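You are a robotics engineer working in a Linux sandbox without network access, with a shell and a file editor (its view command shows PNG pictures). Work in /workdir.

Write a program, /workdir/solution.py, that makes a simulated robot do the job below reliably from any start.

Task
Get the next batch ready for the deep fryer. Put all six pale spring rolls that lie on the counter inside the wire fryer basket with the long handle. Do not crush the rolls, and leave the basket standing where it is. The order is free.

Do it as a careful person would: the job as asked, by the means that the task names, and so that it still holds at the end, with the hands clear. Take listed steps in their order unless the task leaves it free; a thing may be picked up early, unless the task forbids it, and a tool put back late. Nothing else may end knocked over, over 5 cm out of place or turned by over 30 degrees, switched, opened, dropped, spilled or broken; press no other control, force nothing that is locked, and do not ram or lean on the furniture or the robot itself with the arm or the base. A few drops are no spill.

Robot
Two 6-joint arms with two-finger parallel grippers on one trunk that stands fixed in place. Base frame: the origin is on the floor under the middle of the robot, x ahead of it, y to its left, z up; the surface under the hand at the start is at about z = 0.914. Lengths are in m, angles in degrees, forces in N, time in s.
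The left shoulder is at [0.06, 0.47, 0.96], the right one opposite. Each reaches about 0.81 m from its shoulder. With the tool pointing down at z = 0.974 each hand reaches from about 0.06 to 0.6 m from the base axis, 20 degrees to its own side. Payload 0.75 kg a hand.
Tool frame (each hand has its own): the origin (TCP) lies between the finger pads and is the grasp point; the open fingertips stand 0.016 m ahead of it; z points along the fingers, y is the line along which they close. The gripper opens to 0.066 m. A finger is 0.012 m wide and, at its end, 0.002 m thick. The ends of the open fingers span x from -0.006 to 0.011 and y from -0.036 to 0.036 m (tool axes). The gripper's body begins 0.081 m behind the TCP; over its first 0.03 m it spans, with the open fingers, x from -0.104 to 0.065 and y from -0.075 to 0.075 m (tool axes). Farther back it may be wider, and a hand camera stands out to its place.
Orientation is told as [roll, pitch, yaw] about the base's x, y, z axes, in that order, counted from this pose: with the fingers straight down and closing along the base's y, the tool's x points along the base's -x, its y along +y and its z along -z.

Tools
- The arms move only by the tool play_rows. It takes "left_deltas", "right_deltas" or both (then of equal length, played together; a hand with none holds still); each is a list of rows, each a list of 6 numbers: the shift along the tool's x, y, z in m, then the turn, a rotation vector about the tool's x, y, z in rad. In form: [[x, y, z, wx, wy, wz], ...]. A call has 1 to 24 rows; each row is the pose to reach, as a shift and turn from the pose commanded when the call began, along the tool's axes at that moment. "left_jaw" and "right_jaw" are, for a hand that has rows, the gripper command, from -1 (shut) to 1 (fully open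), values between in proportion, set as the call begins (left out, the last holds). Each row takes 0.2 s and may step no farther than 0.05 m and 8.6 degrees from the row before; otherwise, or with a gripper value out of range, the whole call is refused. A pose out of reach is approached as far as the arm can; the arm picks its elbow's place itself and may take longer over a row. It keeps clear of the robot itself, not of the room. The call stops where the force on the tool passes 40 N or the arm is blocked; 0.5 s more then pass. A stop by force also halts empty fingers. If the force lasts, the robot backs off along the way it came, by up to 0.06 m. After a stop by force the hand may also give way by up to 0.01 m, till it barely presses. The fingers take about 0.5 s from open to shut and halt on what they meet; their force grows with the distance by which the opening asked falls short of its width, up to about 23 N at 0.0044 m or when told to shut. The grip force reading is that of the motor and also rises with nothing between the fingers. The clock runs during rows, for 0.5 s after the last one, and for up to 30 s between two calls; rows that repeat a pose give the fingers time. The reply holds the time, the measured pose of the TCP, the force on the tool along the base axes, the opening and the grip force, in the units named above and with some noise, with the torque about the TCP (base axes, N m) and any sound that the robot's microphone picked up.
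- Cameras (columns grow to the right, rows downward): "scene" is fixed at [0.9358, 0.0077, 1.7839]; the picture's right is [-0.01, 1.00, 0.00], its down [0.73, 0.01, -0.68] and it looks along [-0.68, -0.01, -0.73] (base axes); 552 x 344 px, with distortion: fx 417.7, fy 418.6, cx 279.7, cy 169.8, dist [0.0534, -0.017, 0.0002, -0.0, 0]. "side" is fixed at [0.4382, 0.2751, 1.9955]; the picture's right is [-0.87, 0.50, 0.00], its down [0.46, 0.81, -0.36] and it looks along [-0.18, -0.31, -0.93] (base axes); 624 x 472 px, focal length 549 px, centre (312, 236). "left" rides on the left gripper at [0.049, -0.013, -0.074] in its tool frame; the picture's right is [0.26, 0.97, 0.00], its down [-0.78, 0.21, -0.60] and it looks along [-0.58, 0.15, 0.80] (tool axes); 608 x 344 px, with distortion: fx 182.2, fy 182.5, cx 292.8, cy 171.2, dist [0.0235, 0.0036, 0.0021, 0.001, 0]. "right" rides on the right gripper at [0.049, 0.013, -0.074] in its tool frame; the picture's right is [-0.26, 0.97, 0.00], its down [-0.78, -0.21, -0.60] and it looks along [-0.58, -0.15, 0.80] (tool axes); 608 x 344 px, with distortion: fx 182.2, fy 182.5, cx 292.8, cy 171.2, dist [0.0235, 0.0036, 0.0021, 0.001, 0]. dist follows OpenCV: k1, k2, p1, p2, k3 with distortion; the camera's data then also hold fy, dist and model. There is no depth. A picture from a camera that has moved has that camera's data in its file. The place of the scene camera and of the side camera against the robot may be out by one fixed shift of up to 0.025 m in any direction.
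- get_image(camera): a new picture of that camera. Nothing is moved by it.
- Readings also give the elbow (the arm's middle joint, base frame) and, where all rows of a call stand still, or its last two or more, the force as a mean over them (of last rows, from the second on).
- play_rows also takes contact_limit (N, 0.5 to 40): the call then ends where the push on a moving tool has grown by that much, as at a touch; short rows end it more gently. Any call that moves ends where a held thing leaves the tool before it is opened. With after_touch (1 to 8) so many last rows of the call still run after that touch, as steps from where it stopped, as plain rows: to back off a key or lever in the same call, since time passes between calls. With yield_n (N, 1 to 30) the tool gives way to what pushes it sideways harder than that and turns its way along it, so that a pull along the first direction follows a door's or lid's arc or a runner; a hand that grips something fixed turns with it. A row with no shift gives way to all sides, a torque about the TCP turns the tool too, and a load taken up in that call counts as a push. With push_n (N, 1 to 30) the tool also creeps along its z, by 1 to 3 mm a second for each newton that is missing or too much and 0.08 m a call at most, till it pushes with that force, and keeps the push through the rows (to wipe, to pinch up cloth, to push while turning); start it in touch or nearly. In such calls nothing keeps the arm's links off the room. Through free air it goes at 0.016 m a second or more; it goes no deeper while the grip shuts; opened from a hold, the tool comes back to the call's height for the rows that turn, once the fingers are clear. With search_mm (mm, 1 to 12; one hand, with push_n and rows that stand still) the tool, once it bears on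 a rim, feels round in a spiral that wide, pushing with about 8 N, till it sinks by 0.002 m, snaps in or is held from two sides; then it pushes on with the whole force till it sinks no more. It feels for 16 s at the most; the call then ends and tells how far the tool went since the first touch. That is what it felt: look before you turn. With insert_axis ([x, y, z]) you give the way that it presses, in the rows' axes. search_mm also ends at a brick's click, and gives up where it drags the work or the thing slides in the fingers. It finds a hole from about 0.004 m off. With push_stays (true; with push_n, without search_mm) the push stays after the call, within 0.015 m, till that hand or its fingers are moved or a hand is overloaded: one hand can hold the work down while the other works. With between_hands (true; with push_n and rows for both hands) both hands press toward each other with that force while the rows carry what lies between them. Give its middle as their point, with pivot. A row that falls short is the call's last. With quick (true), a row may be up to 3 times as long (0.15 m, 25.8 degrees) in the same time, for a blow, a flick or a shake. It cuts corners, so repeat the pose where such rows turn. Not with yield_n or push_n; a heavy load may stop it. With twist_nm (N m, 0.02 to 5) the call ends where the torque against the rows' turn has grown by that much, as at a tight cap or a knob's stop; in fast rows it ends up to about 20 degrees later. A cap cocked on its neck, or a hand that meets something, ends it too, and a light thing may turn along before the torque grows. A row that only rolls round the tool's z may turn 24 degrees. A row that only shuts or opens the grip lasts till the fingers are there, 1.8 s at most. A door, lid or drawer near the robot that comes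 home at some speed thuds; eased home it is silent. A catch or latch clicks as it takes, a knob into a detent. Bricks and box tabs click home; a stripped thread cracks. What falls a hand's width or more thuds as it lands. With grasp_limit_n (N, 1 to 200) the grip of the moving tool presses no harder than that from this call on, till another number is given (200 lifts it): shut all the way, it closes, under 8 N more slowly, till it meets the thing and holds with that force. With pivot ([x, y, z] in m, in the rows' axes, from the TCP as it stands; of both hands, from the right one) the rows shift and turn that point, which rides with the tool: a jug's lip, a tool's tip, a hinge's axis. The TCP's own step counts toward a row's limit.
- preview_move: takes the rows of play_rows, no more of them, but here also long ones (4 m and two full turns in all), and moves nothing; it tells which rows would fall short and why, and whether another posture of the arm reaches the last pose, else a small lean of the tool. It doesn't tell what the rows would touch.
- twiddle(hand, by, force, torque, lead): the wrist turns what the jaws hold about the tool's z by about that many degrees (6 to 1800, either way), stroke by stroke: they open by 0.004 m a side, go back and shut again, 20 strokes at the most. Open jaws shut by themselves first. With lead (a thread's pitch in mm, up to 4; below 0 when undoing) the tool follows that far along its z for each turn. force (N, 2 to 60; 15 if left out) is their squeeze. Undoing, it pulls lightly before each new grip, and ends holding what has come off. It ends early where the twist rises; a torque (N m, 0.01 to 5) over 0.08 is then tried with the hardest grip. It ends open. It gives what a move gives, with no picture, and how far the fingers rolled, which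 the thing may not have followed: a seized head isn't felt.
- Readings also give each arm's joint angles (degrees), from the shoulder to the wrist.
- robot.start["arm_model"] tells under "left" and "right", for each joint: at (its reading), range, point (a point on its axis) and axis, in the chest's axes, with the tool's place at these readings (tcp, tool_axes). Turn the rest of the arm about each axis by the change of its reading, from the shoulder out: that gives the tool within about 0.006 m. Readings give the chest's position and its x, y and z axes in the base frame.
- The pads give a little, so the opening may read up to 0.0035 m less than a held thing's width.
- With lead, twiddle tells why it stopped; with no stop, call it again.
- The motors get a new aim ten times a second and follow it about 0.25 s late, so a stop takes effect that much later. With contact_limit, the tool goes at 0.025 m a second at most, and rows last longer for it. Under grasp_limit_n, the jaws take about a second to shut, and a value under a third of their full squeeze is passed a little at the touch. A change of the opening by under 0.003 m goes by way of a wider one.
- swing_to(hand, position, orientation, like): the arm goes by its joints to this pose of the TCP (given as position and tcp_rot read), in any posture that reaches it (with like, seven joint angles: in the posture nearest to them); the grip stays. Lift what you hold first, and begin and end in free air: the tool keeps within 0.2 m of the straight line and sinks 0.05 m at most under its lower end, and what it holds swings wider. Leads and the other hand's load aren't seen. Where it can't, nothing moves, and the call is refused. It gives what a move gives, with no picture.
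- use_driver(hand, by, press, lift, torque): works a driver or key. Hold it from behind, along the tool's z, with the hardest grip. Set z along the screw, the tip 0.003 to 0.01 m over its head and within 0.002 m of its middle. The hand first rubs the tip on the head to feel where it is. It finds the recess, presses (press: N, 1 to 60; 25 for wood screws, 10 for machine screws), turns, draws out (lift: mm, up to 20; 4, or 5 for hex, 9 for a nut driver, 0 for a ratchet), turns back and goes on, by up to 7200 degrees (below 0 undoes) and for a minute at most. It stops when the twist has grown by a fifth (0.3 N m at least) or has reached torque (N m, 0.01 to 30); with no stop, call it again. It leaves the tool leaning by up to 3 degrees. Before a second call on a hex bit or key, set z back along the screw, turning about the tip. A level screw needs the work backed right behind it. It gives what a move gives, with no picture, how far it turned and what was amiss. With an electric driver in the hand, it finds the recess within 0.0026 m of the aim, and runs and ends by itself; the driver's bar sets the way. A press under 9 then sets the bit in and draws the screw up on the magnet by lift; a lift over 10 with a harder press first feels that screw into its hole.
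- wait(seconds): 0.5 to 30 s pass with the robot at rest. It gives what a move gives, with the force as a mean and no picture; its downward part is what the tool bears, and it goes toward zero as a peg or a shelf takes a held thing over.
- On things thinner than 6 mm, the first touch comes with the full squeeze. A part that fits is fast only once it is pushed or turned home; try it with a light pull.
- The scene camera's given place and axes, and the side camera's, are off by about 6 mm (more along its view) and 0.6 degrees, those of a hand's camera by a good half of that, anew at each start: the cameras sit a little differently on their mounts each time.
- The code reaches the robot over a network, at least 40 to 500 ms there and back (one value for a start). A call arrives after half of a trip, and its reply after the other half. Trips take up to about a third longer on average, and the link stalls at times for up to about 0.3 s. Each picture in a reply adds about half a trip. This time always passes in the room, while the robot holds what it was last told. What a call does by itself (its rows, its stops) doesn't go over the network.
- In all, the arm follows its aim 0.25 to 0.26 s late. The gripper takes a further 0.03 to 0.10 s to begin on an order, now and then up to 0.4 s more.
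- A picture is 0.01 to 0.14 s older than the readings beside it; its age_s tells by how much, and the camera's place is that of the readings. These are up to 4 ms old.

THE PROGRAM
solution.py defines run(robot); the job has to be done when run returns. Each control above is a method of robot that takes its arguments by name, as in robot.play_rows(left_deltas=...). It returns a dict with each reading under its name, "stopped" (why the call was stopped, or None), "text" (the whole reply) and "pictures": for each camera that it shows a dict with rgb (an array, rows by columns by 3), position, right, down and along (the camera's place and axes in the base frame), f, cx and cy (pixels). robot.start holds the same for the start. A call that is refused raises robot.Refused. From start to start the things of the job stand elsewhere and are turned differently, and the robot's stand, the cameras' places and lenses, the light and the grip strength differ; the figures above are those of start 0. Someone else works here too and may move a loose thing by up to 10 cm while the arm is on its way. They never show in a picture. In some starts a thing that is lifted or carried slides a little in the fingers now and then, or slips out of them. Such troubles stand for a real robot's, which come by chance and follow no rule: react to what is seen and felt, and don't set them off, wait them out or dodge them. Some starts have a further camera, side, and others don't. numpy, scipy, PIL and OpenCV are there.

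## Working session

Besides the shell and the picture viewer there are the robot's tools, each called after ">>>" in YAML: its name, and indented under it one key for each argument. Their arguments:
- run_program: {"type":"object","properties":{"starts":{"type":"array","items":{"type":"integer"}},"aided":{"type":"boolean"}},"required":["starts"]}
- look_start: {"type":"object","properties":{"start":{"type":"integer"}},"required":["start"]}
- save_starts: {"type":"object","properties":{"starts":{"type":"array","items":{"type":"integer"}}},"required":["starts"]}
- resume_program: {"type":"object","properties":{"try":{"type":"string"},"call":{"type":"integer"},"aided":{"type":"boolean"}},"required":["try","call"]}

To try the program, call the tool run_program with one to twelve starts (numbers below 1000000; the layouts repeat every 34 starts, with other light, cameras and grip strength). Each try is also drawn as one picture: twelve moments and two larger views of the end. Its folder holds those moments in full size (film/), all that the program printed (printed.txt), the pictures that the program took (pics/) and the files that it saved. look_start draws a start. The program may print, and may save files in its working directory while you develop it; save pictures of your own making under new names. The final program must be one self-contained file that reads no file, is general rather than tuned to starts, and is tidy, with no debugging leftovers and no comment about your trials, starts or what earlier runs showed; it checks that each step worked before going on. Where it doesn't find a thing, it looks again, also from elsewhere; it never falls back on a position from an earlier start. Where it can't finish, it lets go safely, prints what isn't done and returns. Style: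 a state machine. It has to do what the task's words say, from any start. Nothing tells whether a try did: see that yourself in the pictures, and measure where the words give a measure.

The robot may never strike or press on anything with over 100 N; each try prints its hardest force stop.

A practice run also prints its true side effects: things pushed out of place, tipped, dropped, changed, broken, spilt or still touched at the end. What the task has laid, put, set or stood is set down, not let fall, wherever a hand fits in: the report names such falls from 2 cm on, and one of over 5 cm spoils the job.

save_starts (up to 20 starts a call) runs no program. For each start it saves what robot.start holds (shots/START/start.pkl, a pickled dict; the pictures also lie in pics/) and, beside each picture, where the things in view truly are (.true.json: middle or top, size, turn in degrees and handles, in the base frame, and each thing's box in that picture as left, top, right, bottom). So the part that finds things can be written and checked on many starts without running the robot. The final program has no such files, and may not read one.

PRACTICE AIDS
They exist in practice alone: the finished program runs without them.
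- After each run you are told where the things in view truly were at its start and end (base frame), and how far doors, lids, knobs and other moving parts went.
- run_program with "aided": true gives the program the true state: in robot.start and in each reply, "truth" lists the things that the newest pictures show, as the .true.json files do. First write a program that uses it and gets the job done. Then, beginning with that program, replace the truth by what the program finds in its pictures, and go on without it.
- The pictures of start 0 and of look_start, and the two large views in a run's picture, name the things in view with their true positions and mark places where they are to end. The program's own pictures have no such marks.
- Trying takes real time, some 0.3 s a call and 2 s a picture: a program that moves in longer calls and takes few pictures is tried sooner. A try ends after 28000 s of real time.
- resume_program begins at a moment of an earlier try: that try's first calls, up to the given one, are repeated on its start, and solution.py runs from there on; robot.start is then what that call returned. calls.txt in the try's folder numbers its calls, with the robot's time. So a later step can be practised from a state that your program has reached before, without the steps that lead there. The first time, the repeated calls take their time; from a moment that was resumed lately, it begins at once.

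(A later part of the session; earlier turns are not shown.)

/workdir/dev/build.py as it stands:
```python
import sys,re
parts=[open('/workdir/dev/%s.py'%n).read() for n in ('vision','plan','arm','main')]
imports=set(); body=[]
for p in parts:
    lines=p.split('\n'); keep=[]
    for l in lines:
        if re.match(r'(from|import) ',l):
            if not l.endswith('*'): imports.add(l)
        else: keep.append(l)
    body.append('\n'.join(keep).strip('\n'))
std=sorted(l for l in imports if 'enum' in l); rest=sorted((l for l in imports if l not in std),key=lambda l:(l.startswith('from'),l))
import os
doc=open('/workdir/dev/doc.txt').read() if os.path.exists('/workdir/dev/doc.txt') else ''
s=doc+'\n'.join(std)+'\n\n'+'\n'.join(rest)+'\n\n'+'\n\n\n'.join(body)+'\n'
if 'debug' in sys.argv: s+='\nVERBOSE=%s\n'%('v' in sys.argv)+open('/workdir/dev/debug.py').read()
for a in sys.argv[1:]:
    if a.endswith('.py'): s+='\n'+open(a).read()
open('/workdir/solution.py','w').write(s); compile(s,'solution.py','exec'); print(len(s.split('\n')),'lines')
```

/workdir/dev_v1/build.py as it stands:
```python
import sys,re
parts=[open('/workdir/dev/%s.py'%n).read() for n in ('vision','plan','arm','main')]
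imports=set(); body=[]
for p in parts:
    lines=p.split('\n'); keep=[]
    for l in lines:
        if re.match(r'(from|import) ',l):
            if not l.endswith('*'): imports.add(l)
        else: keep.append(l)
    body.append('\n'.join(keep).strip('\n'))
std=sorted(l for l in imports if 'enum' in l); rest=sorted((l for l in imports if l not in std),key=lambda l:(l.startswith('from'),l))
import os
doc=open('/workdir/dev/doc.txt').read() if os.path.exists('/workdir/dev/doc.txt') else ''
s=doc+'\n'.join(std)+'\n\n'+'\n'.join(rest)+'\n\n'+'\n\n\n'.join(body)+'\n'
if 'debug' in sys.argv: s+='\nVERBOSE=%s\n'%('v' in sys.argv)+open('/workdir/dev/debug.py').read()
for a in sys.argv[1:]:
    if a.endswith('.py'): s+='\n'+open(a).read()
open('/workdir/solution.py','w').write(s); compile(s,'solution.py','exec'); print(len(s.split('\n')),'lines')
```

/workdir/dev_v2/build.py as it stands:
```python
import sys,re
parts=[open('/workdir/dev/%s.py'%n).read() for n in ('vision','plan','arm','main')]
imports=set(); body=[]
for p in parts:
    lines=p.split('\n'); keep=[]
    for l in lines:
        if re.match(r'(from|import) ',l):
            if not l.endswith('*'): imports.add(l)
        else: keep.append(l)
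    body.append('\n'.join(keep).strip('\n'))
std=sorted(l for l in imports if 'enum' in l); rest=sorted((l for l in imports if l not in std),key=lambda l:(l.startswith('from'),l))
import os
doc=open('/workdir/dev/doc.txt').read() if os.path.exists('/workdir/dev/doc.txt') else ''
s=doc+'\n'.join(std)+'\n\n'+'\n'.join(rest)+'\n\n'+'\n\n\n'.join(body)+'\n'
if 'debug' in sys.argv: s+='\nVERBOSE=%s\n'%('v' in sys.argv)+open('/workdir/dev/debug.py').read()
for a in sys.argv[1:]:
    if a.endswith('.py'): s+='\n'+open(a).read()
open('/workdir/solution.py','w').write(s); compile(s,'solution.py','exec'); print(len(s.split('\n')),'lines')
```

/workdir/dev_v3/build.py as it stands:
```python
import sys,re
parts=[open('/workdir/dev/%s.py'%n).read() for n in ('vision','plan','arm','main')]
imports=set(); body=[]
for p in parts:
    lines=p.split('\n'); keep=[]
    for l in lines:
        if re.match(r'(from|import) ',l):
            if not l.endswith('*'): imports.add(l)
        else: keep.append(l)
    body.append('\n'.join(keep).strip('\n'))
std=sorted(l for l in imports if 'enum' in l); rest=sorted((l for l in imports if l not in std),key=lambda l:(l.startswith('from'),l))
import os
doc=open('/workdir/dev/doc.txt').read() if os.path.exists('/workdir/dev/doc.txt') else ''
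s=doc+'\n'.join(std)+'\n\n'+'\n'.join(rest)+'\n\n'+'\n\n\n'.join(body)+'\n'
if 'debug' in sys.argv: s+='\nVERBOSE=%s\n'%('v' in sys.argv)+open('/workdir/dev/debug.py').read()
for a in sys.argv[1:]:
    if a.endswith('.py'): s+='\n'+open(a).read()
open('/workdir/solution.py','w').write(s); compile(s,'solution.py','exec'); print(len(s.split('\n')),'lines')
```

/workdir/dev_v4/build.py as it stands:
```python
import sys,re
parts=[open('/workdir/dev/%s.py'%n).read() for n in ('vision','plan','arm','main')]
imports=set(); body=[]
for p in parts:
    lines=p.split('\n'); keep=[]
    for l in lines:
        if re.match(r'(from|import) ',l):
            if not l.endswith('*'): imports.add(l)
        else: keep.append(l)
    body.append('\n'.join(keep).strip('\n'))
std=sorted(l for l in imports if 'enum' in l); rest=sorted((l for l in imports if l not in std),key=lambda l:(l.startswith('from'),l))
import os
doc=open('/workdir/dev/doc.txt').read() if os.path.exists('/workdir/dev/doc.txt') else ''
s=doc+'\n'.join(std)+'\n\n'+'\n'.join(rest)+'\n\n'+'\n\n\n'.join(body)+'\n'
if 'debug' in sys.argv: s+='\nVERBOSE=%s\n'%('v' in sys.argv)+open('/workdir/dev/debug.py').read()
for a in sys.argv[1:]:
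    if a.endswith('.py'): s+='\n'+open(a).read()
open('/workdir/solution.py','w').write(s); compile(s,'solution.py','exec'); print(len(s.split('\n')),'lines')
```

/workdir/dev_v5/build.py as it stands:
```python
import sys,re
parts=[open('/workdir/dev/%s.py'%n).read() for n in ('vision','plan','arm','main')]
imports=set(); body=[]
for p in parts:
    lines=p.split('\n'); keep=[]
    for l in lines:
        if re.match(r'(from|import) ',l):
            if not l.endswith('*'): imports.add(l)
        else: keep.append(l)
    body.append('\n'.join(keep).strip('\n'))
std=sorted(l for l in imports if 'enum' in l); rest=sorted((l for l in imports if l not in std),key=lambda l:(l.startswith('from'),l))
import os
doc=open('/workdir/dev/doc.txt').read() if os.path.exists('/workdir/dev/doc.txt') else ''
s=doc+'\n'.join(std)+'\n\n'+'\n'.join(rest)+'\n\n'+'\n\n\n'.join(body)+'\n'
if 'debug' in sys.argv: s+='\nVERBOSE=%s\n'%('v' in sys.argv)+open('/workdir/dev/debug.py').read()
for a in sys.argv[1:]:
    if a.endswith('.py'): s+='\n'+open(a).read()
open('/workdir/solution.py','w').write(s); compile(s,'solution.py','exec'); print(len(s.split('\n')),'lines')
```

```bash
cd /workdir && python3 dev/build.py && wc -l solution.py && awk 'length>120' solution.py | head && grep -n -i -E "open\(|pickle|trace|debug|truth|start [0-9]|trial|imwrite" solution.py | head -20
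```

```text
1588 lines
1587 solution.py
308:            trials = rng.multivariate_normal(step, cover, 2000, method="cholesky")
309:            index = np.clip(np.round(2 * (trials @ slope + reach)), 0, 4 * reach).astype(int)
310:            score = curves[piece, index].sum(1) - 0.15 * np.square(trials + best).sum(1)
311:            score += sample(view.black, here[count:] + np.tensordot(trials, drift[:, count:], 1), 0.5) @ GRIP_WEIGHTS
312:            elite = trials[np.argsort(-score)[:100]] - step
438:            trials = pose + rng.normal(size=(300, 3)) * [0.005, 0.005, 8] * size
439:            inner, outer = roll_fit(view, signs, trials, height)
440:            pose = trials[np.argsort(outer - inner)[:12]].mean(0)
450:def trace_roll(view, signs, guess, rng):
677:            rolls[k] = trace_roll(view, without(k), rolls[k], rng)
682:    """Search a box for the lowest cost: many random trials, of which the best are improved."""
684:    trials = rng.uniform(low, high, (5000, len(low)))
686:        trials[:len(seeds)] = np.clip(seeds, low, high)
687:    costs = cost(trials)
690:        trials, costs = trials[order], costs[order]
693:            near = np.clip(trials[:, None] + steps * size * (high - low), low, high)
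694:            near[:, 0] = trials
696:            trials, costs = near[np.arange(keep), values.argmin(1)], values.min(1)
697:    return trials[costs.argmin()], costs.min()
1251:            roll = trace_roll(view, signs, guess, self.rng)
```

```bash
cd /workdir && sed -n 1,420p solution.py
```

```text
"""Put the six spring rolls from the counter into the fryer basket.

The job is a state machine (class Job):

    FIND_BASKET -> CALIBRATE -> LOOK -> CHOOSE -> APPROACH -> GRASP -> CARRY -> SET_DOWN -> INSPECT -> LOOK -> ...
    CHOOSE -> SEARCH -> FINISH   when no roll is left in sight
    GRASP -> LAY_ASIDE           when only the other arm reaches the basket well
    any state -> RECOVER         when a move is stopped or a roll slips out

The basket's wire frame serves as the target by which the cameras and the arms are calibrated.
Lengths are in metres and angles in degrees.
"""

from enum import Enum, auto

import cv2
import numpy as np
from scipy.interpolate import RegularGridInterpolator
from scipy.optimize import least_squares
from scipy.spatial.transform import Rotation

COUNTER_Z = 0.914
ROLL_LENGTH, ROLL_WIDTH, ROLL_HEIGHT = 0.098, 0.030, 0.024
ROLL_Z = COUNTER_Z + ROLL_HEIGHT / 2
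HALF = np.array([0.112, 0.087])
RIM_H, FLOOR_H = 0.105, 0.004
GRIP_H = 0.153
UP = np.array([0.0, 0.0, 1.0])
SPINE = np.linspace(-0.04, 0.04, 9)
ROLL_BODY = np.array([[end * length, size * 0.014 * np.cos(angle), size * 0.012 * np.sin(angle)]
                      for end in (-1, 1) for length, size in ((0.043, 1), (0.049, 0.7))
                      for angle in np.radians(range(0, 360, 30))])


def turn(axis, degrees):
    return Rotation.from_euler(axis, degrees, degrees=True).as_matrix()


def sample(image, uv, outside=0.0):
    """Bilinear values of an image at pixel places uv[..., 2]."""
    flat = np.ascontiguousarray(uv, np.float32).reshape(-1, 2)
    count = len(flat)
    flat = np.vstack([flat, np.zeros((-count % 1024, 2), np.float32)]).reshape(-1, 1024, 2)
    values = cv2.remap(image, flat, None, cv2.INTER_LINEAR,
                       borderMode=cv2.BORDER_CONSTANT, borderValue=(outside,) * 4)
    return values.reshape((-1,) + image.shape[2:])[:count].reshape(uv.shape[:-1] + image.shape[2:])


def blur(image, sigma):
    return cv2.GaussianBlur(image, (0, 0), sigma)


def ramp(value, zero, one):
    return np.clip((value - zero) / (one - zero), 0, 1)


def over(value, limit):
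    return np.maximum(value - limit, 0)


def corner_distance(a, b):
    """Signed distance from the quarter plane in which both a and b are below zero."""
    return np.sqrt(over(a, 0) ** 2 + over(b, 0) ** 2) + np.minimum(np.maximum(a, b), 0)


class Basket:
    """Where the basket stands; its own x axis points to the handle."""

    def __init__(self, x, y, heading):
        self.origin, self.heading, self.axes = np.array([x, y, COUNTER_Z]), heading, turn("z", heading)

    def local(self, points):
        return (points - self.origin) @ self.axes

    def world(self, points):
        return points @ self.axes.T + self.origin

    def corners(self, height, inset=0.0):
        return self.world(np.array([[*(HALF - inset) * (u, v), height] for u in (-1, 1) for v in (-1, 1)]))

    def wires(self):
        """Points along the wires of its frame."""
        return self.world(WIRE_ENDS[WIRE_KIND < 3].mean(1))

    def distance(self, other):
        """How far its corners are from those of another placing of it."""
        return np.linalg.norm(self.corners(0, 0.025) - other.corners(0, 0.025), axis=1).max()

    def gap(self, points, within=False):
        """How far points are from its walls and handle; below zero on the wrong side of a wall.

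        The right side is the outer one, or with within the inner one.
        """
        x, y, z = np.moveaxis(self.local(points).astype(np.float32), -1, 0)
        y = np.abs(y)
        du, dv = np.abs(x) - float(HALF[0]), y - float(HALF[1])
        wall = corner_distance(corner_distance(du, dv) * (-1 if within else 1), z - RIM_H) - 0.003
        handle = over(np.abs(x - 0.217), 0.103) ** 2 + over(y, 0.027) ** 2 + over(np.abs(z - 0.125), 0.037) ** 2
        hooks = over(np.abs(x - 0.128), 0.014) ** 2 + over(y, 0.056) ** 2 + over(np.abs(z - 0.07), 0.02) ** 2
        return np.minimum(wall, np.sqrt(np.minimum(handle, hooks)))


class Roll:
    """A roll's middle and direction, how clearly it was seen, and whether it was measured from close by."""

    def __init__(self, centre, heading, score=1.0, exact=False):
        self.centre, self.heading, self.score, self.exact = np.array(centre, float), float(heading), score, exact
        self.along = np.array([np.cos(np.radians(heading)), np.sin(np.radians(heading)), 0.0])

    def spine(self):
        return self.centre + SPINE[:, None] * self.along

    def body(self, scale=1.0):
        return (ROLL_BODY * scale) @ np.array([self.along, self.along[[1, 0, 2]] * [-1, 1, 0], UP]) + self.centre

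    def distance(self, points):
        """Level distance of points from its axis."""
        offset = points[..., :2] - self.centre[:2]
        along = np.clip(offset @ self.along[:2], -0.036, 0.036)
        return np.linalg.norm(offset - along[..., None] * self.along[:2], axis=-1)

    def top(self, points):
        """Height of its upper side at these places, or zero beside it."""
        share = 1 - (self.distance(points) / (ROLL_WIDTH / 2)) ** 2
        return np.where(share > 0, self.centre[2] + ROLL_HEIGHT / 2 * np.sqrt(np.abs(share)), 0)


def colours(rgb):
    """Lightness, yellowness and redness on a log scale, and the counter's usual value of each.

    A channel that is burnt out is taken to be at least as strong as the counter's colour would have it.
    """
    rgb = blur(rgb.astype(np.float32), 0.7)
    (r, g, b), burnt = np.moveaxis(np.log(rgb + 4), -1, 0), rgb > 248
    light = (r + g) / 2
    bright = (light > np.percentile(light, 85) - 0.35) & (light - b < 0.6) & ~burnt.any(-1)
    counts, edges = np.histogram((light - b)[bright], np.arange(-0.3, 0.6, 0.01))
    tint = float(edges[np.argmax(np.convolve(counts, [1, 2, 3, 2, 1], "same"))]) + 0.005
    warmth = float(np.median(np.r_[(r - g)[bright], 0.05]))
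    g = np.maximum(g, burnt[..., 1] * (b + tint - warmth / 2))
    r = np.maximum(r, burnt[..., 0] * (g + warmth))
    light = (r + g) / 2
    return (light, light - b, r - g), (float(np.percentile(light, 85)), tint, warmth)


class View:
    """A picture, its camera, and how light and how yellow each pixel is against the counter."""

    def __init__(self, picture):
        self.position = np.array(picture["position"], float)
        self.axes = np.array([picture["right"], picture["down"], picture["along"]], float)
        self.focal = np.array([picture["f"], picture.get("fy", picture["f"])], float)
        self.centre = np.array([picture["cx"], picture["cy"]], float)
        self.dist = np.array(picture.get("dist", np.zeros(5)), float)
        (light, yellow, red), (level, tint, warmth) = colours(picture["rgb"])
        self.shade, self.rough = light - level, blur(np.abs(light - blur(light, 1.5)), 2.5)
        bare = ((self.shade > -0.6) & (self.rough < 0.03) & (np.abs(yellow - tint + 0.02) < 0.07)).astype(np.float32)
        weight = blur(bare, 22) + 0.01
        red = red - (blur(bare * red, 22) + 0.01 * warmth) / weight
        self.yellow = yellow - (blur(bare * yellow, 22) + 0.01 * tint) / weight
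        self.light = light - (blur(bare * light, 22) + 0.01 * level) / weight
        dark = cv2.morphologyEx((self.light < -1.3).astype(np.uint8), cv2.MORPH_OPEN, np.ones((5, 5)))
        self.open = 1 - cv2.dilate(dark, np.ones((5, 5))).astype(np.float32)
        self.black = blur(ramp(self.light, -0.7, -1.2), 1.0)
        self.cues = np.dstack([np.clip(self.light, -1.4, 0.3), np.clip(self.yellow, -0.03, 0.45),
                               np.ones_like(self.open)]) * self.open[..., None]
        self.pastry = (ramp(self.yellow + 0.13 * np.clip(self.light, -0.5, 0.3), 0.02, 0.07)
                       * ramp(self.light, -1.0, -0.6) * ramp(blur(self.yellow, 1.2), 0.52, 0.42)
                       * ramp(red - 0.48 * self.yellow, 0.07, 0.03))

    def pixels(self, local):
        """Pixel places of points given in the camera's own axes."""
        depth = np.maximum(local[..., 2], 1e-3)
        x, y = np.clip(local[..., 0] / depth, -3, 3), np.clip(local[..., 1] / depth, -3, 3)
        k1, k2, p1, p2, k3 = self.dist
        r2 = x * x + y * y
        gain = 1 + r2 * (k1 + r2 * (k2 + r2 * k3))
        gain = np.maximum(gain, 0.8)
        u = x * gain + 2 * p1 * x * y + p2 * (r2 + 2 * x * x)
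        v = y * gain + p1 * (r2 + 2 * y * y) + 2 * p2 * x * y
        return np.stack([u, v], -1) * self.focal + self.centre

    def project(self, points):
        return self.pixels((points - self.position) @ self.axes.T)

    def outline(self, points):
        """A mask of the pixels that the hull of these points covers."""
        mask = np.zeros_like(self.open)
        points = points[(points - self.position) @ self.axes[2] > 0.01]
        if len(points):
            cv2.fillConvexPoly(mask, cv2.convexHull(np.round(self.project(points)).astype(np.int32)), 1)
        return mask

    def basket_outline(self, basket):
        frame = np.linspace(*WIRE_ENDS[WIRE_KIND < 3].swapaxes(0, 1), 4).reshape(-1, 3)
        return self.outline(basket.world(frame * 1.03))

    def signs(self, hidden):
        """+1 on pastry, -1 off it, and 0 where the picture is dark or hidden."""
        return (2 * self.pastry - 1) * self.open * (1 - hidden)


def plane(xs, ys, z):
    x, y = np.meshgrid(xs, ys, indexing="ij")
    return np.stack([x, y, np.full_like(x, z)], -1)


def basket_wires():
    """Pieces of the basket's frame: their ends, the side where the mesh is, and their kind."""
    pieces = []

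    def add(a, b, inward, kind, parts):
        marks = np.linspace(a, b, parts + 1)
        pieces.extend((marks[k:k + 2], inward, kind) for k in range(parts))

    corners = HALF * [(1, 1), (1, -1), (-1, -1), (-1, 1), (1, 1)]
    for a, b in zip(corners, corners[1:]):
        add([*a, RIM_H], [*b, RIM_H], [0, 0, -1], 0, 4)
        add([*a, 0.002], [*b, 0.002], [*-(a + b), 0], 1, 4)
        add([*a, 0.005], [*a, RIM_H - 0.005], [*-a, 0], 2, 2)
    for side in (-1, 1):
        add([0.116, 0.025 * side, 0.07], [0.116, 0.025 * side, 0.14], [0, side, 0], 3, 1)
        add([0.122, 0.025 * side, 0.146], [0.18, 0.025 * side, 0.15], [0, side, 0], 3, 1)
    return [np.array(column) for column in zip(*pieces)]


WIRE_ENDS, WIRE_INWARD, WIRE_KIND = basket_wires()

# For each kind (rim, floor edge, corner post, handle): weights that turn wire_cues into the log odds of a wire.
WIRE_CUES = np.array([[-3.0, 36, 10, 6.7, 3.6, -1.9, 1.1, 4.0, -1.9],
                      [-3.1, 50, 44, 12, -1.3, -0.3, 3.1, -1.5, 1.9],
                      [-2.3, 7, 3, 11, -2.4, -3.8, -0.5, 1.2, 0.3],
                      [-2.7, 0, 6, 1.4, 8, -8, -1.5, 3.0, -1.0]])

# Points on the handle's black grip (counted +1) and just off its ends and sides (counted -1).
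GRIP_SPOTS = np.array([[u, v, GRIP_H] for u, v in ((0.222, 0), (0.262, 0), (0.304, 0), (0.191, 0), (0.338, 0),
                                                   (0.262, -0.034), (0.262, 0.034))])
GRIP_WEIGHTS = np.array([2.5, 2, 2.5, -2.5, -2.5, -1, -1])
BASKET_SHARE = 0.38


def wire_cues(view, axes, origin, reach):
    """Per piece and per half pixel to its side: the signs of a wire there, and how much is in sight."""
    rotation, origin = view.axes @ axes, view.axes @ (origin - view.position)
    ends = WIRE_ENDS @ rotation.T + origin
    middle = ends.mean(1)
    uv = view.pixels(ends[:, :1] + (ends[:, 1:] - ends[:, :1]) * np.linspace(0.04, 0.96, 20)[:, None])
    run = uv[:, -1] - uv[:, 0]
    length = np.linalg.norm(run, axis=1) + 1e-6
    facing = np.sign(np.sum(np.cross(middle, ends[:, 1] - ends[:, 0]) * (WIRE_INWARD @ rotation.T), 1))
    normal = run[:, ::-1] * [-1, 1] * (facing / length)[:, None]
    pad = 30
    offsets = np.arange(-2 * reach - pad, 2 * reach + pad + 1) / 2
    values = sample(view.cues, uv[:, :, None] + normal[:, None, None] * offsets[:, None])
    rough = np.abs(np.diff(values[..., 0], axis=1)).mean(1)
    sums = np.cumsum(np.dstack([rough, values.mean(1)]), 1)
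    half = np.round(0.004 * view.focal[0] / np.maximum(middle[:, 2:], 0.01) - 0.5).clip(1, 7).astype(int)
    at, piece = pad + np.arange(4 * reach + 1), np.arange(len(uv))[:, None]

    def window(first, last):
        total = sums[piece, at + last] - sums[piece, at + first - 1]
        return np.moveaxis(total[..., :3] / np.maximum(total[..., 3:], 1e-3), -1, 0), total[..., 3] / (last - first + 1)

    far = half + np.maximum(3 * half, 6)
    (on, a), (inner, b), (outer, c) = window(-half, half), window(half + 1, far), window(-far, -half - 1)
    out_step, in_step = on - outer, on - inner
    rough = np.log(np.array([on[0], inner[0], outer[0]]) + 0.008)
    cues = np.stack([np.ones_like(a), out_step[2], in_step[2], np.abs(out_step[1]), np.abs(in_step[1]),
                     out_step[1] + in_step[1], outer[1] - inner[1], rough[1] - rough[0], rough[1] - rough[2]], -1)
    seen = np.clip(np.minimum(np.minimum(a, b), c) * 2.5 - 1, 0, 1)
    seen *= (np.minimum(length / 14, 1) * (ends[:, :, 2].min(1) > 0.04))[:, None]
    return cues, seen, normal


def wire_middles(view, axes, origin):
    return view.project(WIRE_ENDS @ axes.T + origin).mean(1)


def wire_strength(view, axes, origin, reach):
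    cues, seen, normal = wire_cues(view, axes, origin, reach)
    odds = (cues * WIRE_CUES[WIRE_KIND, None]).sum(-1)
    strength = np.tanh(np.logaddexp(0, odds + 1) / 3) * seen
    return strength.astype(np.float32), seen[:, 2 * reach], normal


def fit_wires(view, pose, spread, start, reach, rng):
    """The parameters that lay the basket best on the wires and the grip in a view, and how much of them that finds.

    pose(parameters) gives the basket's axes and origin; spread is how far the parameters may be
    from zero; the search begins reach pixels to the side of the wires and narrows from there.
    """
    def marks(x):
        axes, origin = pose(x * spread)
        return np.vstack([wire_middles(view, axes, origin), view.project(GRIP_SPOTS @ axes.T + origin)])

    best, count = start / spread, len(WIRE_ENDS)
    while True:
        strength, _, normal = wire_strength(view, *pose(best * spread), reach)
        here = marks(best)
        drift = np.stack([(marks(best + 0.01 * e) - here) * 100 for e in np.eye(len(best))])
        slope = (drift[:, :count] * normal).sum(2) * (strength.max(1) > 0)
        shown = max(np.count_nonzero(strength.max(1)), 1)
        cover = np.linalg.inv(np.eye(len(best)) + slope @ slope.T * len(best) / shown / (0.5 * reach) ** 2)
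        step, piece = np.zeros(len(best)), np.arange(count)
        for soft in np.geomspace(reach / 5, max(reach / 20, 0.3), 10):
            curves = cv2.dilate(strength, np.ones((1, 2 * int(soft) + 1)))
            curves = cv2.GaussianBlur(curves, (0, 1), 1.5 * soft)
            trials = rng.multivariate_normal(step, cover, 2000, method="cholesky")
            index = np.clip(np.round(2 * (trials @ slope + reach)), 0, 4 * reach).astype(int)
            score = curves[piece, index].sum(1) - 0.15 * np.square(trials + best).sum(1)
            score += sample(view.black, here[count:] + np.tensordot(trials, drift[:, count:], 1), 0.5) @ GRIP_WEIGHTS
            elite = trials[np.argsort(-score)[:100]] - step
            cover = 0.3 * cover + 0.7 * elite.T @ elite / len(elite)
            step = step + elite.mean(0)
        best = best + step
        if reach <= 3:
            grip = sample(view.black, marks(best)[count:], 0.5) @ GRIP_WEIGHTS
            return best * spread, wire_strength(view, *pose(best * spread), 1)[0].max(1).sum() + grip
        reach = max(int(reach / 2.2), 3)


class Sighting:
    """Where a view shows the basket, which may be turned about a pivot and shifted from where it is expected."""

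    def __init__(self, view, basket, pivot, turns, shifts, rng, tries=4):
        def pose(x):
            swing = Rotation.from_rotvec(x[:3]).as_matrix()
            return swing @ basket.axes, swing @ (basket.origin - pivot) + pivot + x[3:]

        spread = np.r_[np.radians(turns) * np.ones(3), shifts * np.ones(3)]
        near = view.focal[0] / np.linalg.norm(basket.origin + [0, 0, RIM_H / 2] - view.position)
        reach = int(np.clip(2 * near * (spread[3:].max() + 0.2 * spread[:3].max()), 4, 40))
        fits = [fit_wires(view, pose, spread, rng.normal(size=6) * spread * 0.6 * (k > 0), reach // (1 + k % 2), rng)
                for k in range(tries)]
        x = max(fits, key=lambda fit: fit[1])[0]
        fits += [fit_wires(view, pose, spread, x + rng.normal(size=6) * spread * 0.2, max(reach // 4, 4), rng)
                 for _ in range(tries - 1)]
        x, self.found = max(fits, key=lambda fit: fit[1])
        self.view, (self.axes, self.origin) = view, pose(x)
        self.basket = Basket(*self.origin[:2], np.degrees(np.arctan2(self.axes[1, 0], self.axes[0, 0])))
        strength, seen, normal = wire_strength(view, self.axes, self.origin, 1)
        self.share = strength.max(1).sum() / max(seen.sum(), 15)
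        self.pieces = strength.max(1) > 0.4
        self.middles, self.normal = wire_middles(view, self.axes, self.origin)[self.pieces], normal[self.pieces]

    def misfit(self, basket, position, axes):
        """By how many pixels the wires would be missed if the basket and the camera stood so."""
        ends = self.view.pixels((basket.world(WIRE_ENDS[self.pieces]) - position) @ axes.T)
        return ((ends.mean(1) - self.middles) * self.normal).sum(1)


def search_basket(view, rng):
    """The best sighting among the places where a view shows mesh in the basket's shape."""
    shade, yellow = blur(view.shade, 1.5), blur(view.yellow, 1.5)
    mesh = (shade > -1.2) * (yellow > -0.03) * (yellow < 0.3) * np.clip((view.rough - 0.008) / 0.012, 0, 1)
    mesh = blur(mesh * np.clip(0.4 - 2 * shade, 0, 1).astype(np.float32), 1.5)
    body = np.array([(u, v, z) for u in np.linspace(-0.105, 0.105, 7) for v in np.linspace(-0.08, 0.08, 5)
                     for z in (0.0, 0.09) if z == 0 or abs(u) > 0.1 or abs(v) > 0.07])
    places = plane(np.arange(0.2, 0.8, 0.0125), np.arange(-0.4, 0.4, 0.0125), COUNTER_Z).reshape(-1, 1, 3)
    guesses = []
    for heading in np.arange(-90, 90, 7.5):
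        score = sample(mesh, view.project(places + body @ turn("z", heading).T), 0.3).mean(1)
        guesses.append((score.max(), *places[score.argmax(), 0, :2], heading))
    guesses = [Basket(*guess[1:]) for guess in sorted(guesses, reverse=True)[:14]]
    best = max((Sighting(view, guess, guess.origin, [0.3, 0.3, 6], 0.015, rng, 1) for guess in guesses),
               key=lambda sighting: sighting.found).basket
    ahead, turned = (Sighting(view, guess, best.origin, [0.5, 0.5, 2], 0.012, rng)
                     for guess in (best, Basket(*best.origin[:2], best.heading + 180)))
    return turned if turned.found > ahead.found + 4 else ahead


class FixedCamera:
    """A camera in the room. Its pose is corrected by the basket, whose place it then watches."""

    def __init__(self, robot, name, rng):
        self.robot, self.name, self.rng = robot, name, rng
        self.pose, self.basket, self.share = None, None, 0.0

    def look(self):
        view = View(self.robot.get_image(camera=self.name)["pictures"][self.name])
        if self.pose:
            view.position, view.axes = self.pose
        return view

    def register(self, sighting, basket):
        """Correct the pose so that the sighting lies on this basket."""
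        back, view = basket.axes @ sighting.axes.T, sighting.view
        self.pose = back @ (view.position - sighting.origin) + basket.origin, view.axes @ back.T
        self.basket, self.share = basket, sighting.share

    def watch(self, view):
        """Whether the basket has moved since this camera last saw it, or None if the view doesn't tell."""
        def near(guess, play=1.0):
            turns, shifts = play * np.array([[0.05, 0.05, 1.5], [0.005, 0.005, 0.0005]])
            return Sighting(view, guess, guess.origin, turns, shifts, self.rng, 2)

        if self.share < BASKET_SHARE:
            return None
        best = near(self.basket)
        if best.share < 0.88 * self.share:
            other = near(search_basket(view, self.rng).basket)
            best = other if other.found > 1.25 * best.found else best
        if best.share < 0.75 * self.share:
            return None
        moved = bool(best.basket.distance(self.basket) > 0.006 and best.found > 1.05 * near(self.basket, 0.2).found)
        self.basket = best.basket if moved else self.basket
        return moved


def roll_fit(view, signs, poses, height):
    """For rolls at poses [x, y, heading]: the mean sign within their outlines, and just round them."""
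    along = np.stack([np.cos(np.radians(poses[:, 2])), np.sin(np.radians(poses[:, 2])), 0 * poses[:, 2]], -1)
    across = along[:, [1, 0, 2]] * [-1, 1, 0]
    centre = np.column_stack([poses[:, :2], np.full(len(poses), height)])
    ray = (centre - view.position) / (view.position[2] - height)
    long = ROLL_LENGTH / 2 + 0.006 * np.abs((ray * along).sum(1, keepdims=True))
    wide = np.hypot(ROLL_WIDTH / 2, ROLL_HEIGHT / 2 * (ray * across).sum(1, keepdims=True))
    inner = [(a, b) for a in (-0.93, -0.8, -0.55, -0.2, 0.2, 0.55, 0.8, 0.93) for b in (-0.8, -0.45, 0, 0.45, 0.8)]
    outer = [(a, b) for a in (-0.85, -0.5, -0.17, 0.17, 0.5, 0.85) for b in (-1.5, -1.2, 1.2, 1.5)]
    outer += [(a, b) for a in (-1.2, -1.08, 1.08, 1.2) for b in (-0.6, 0, 0.6)]
```

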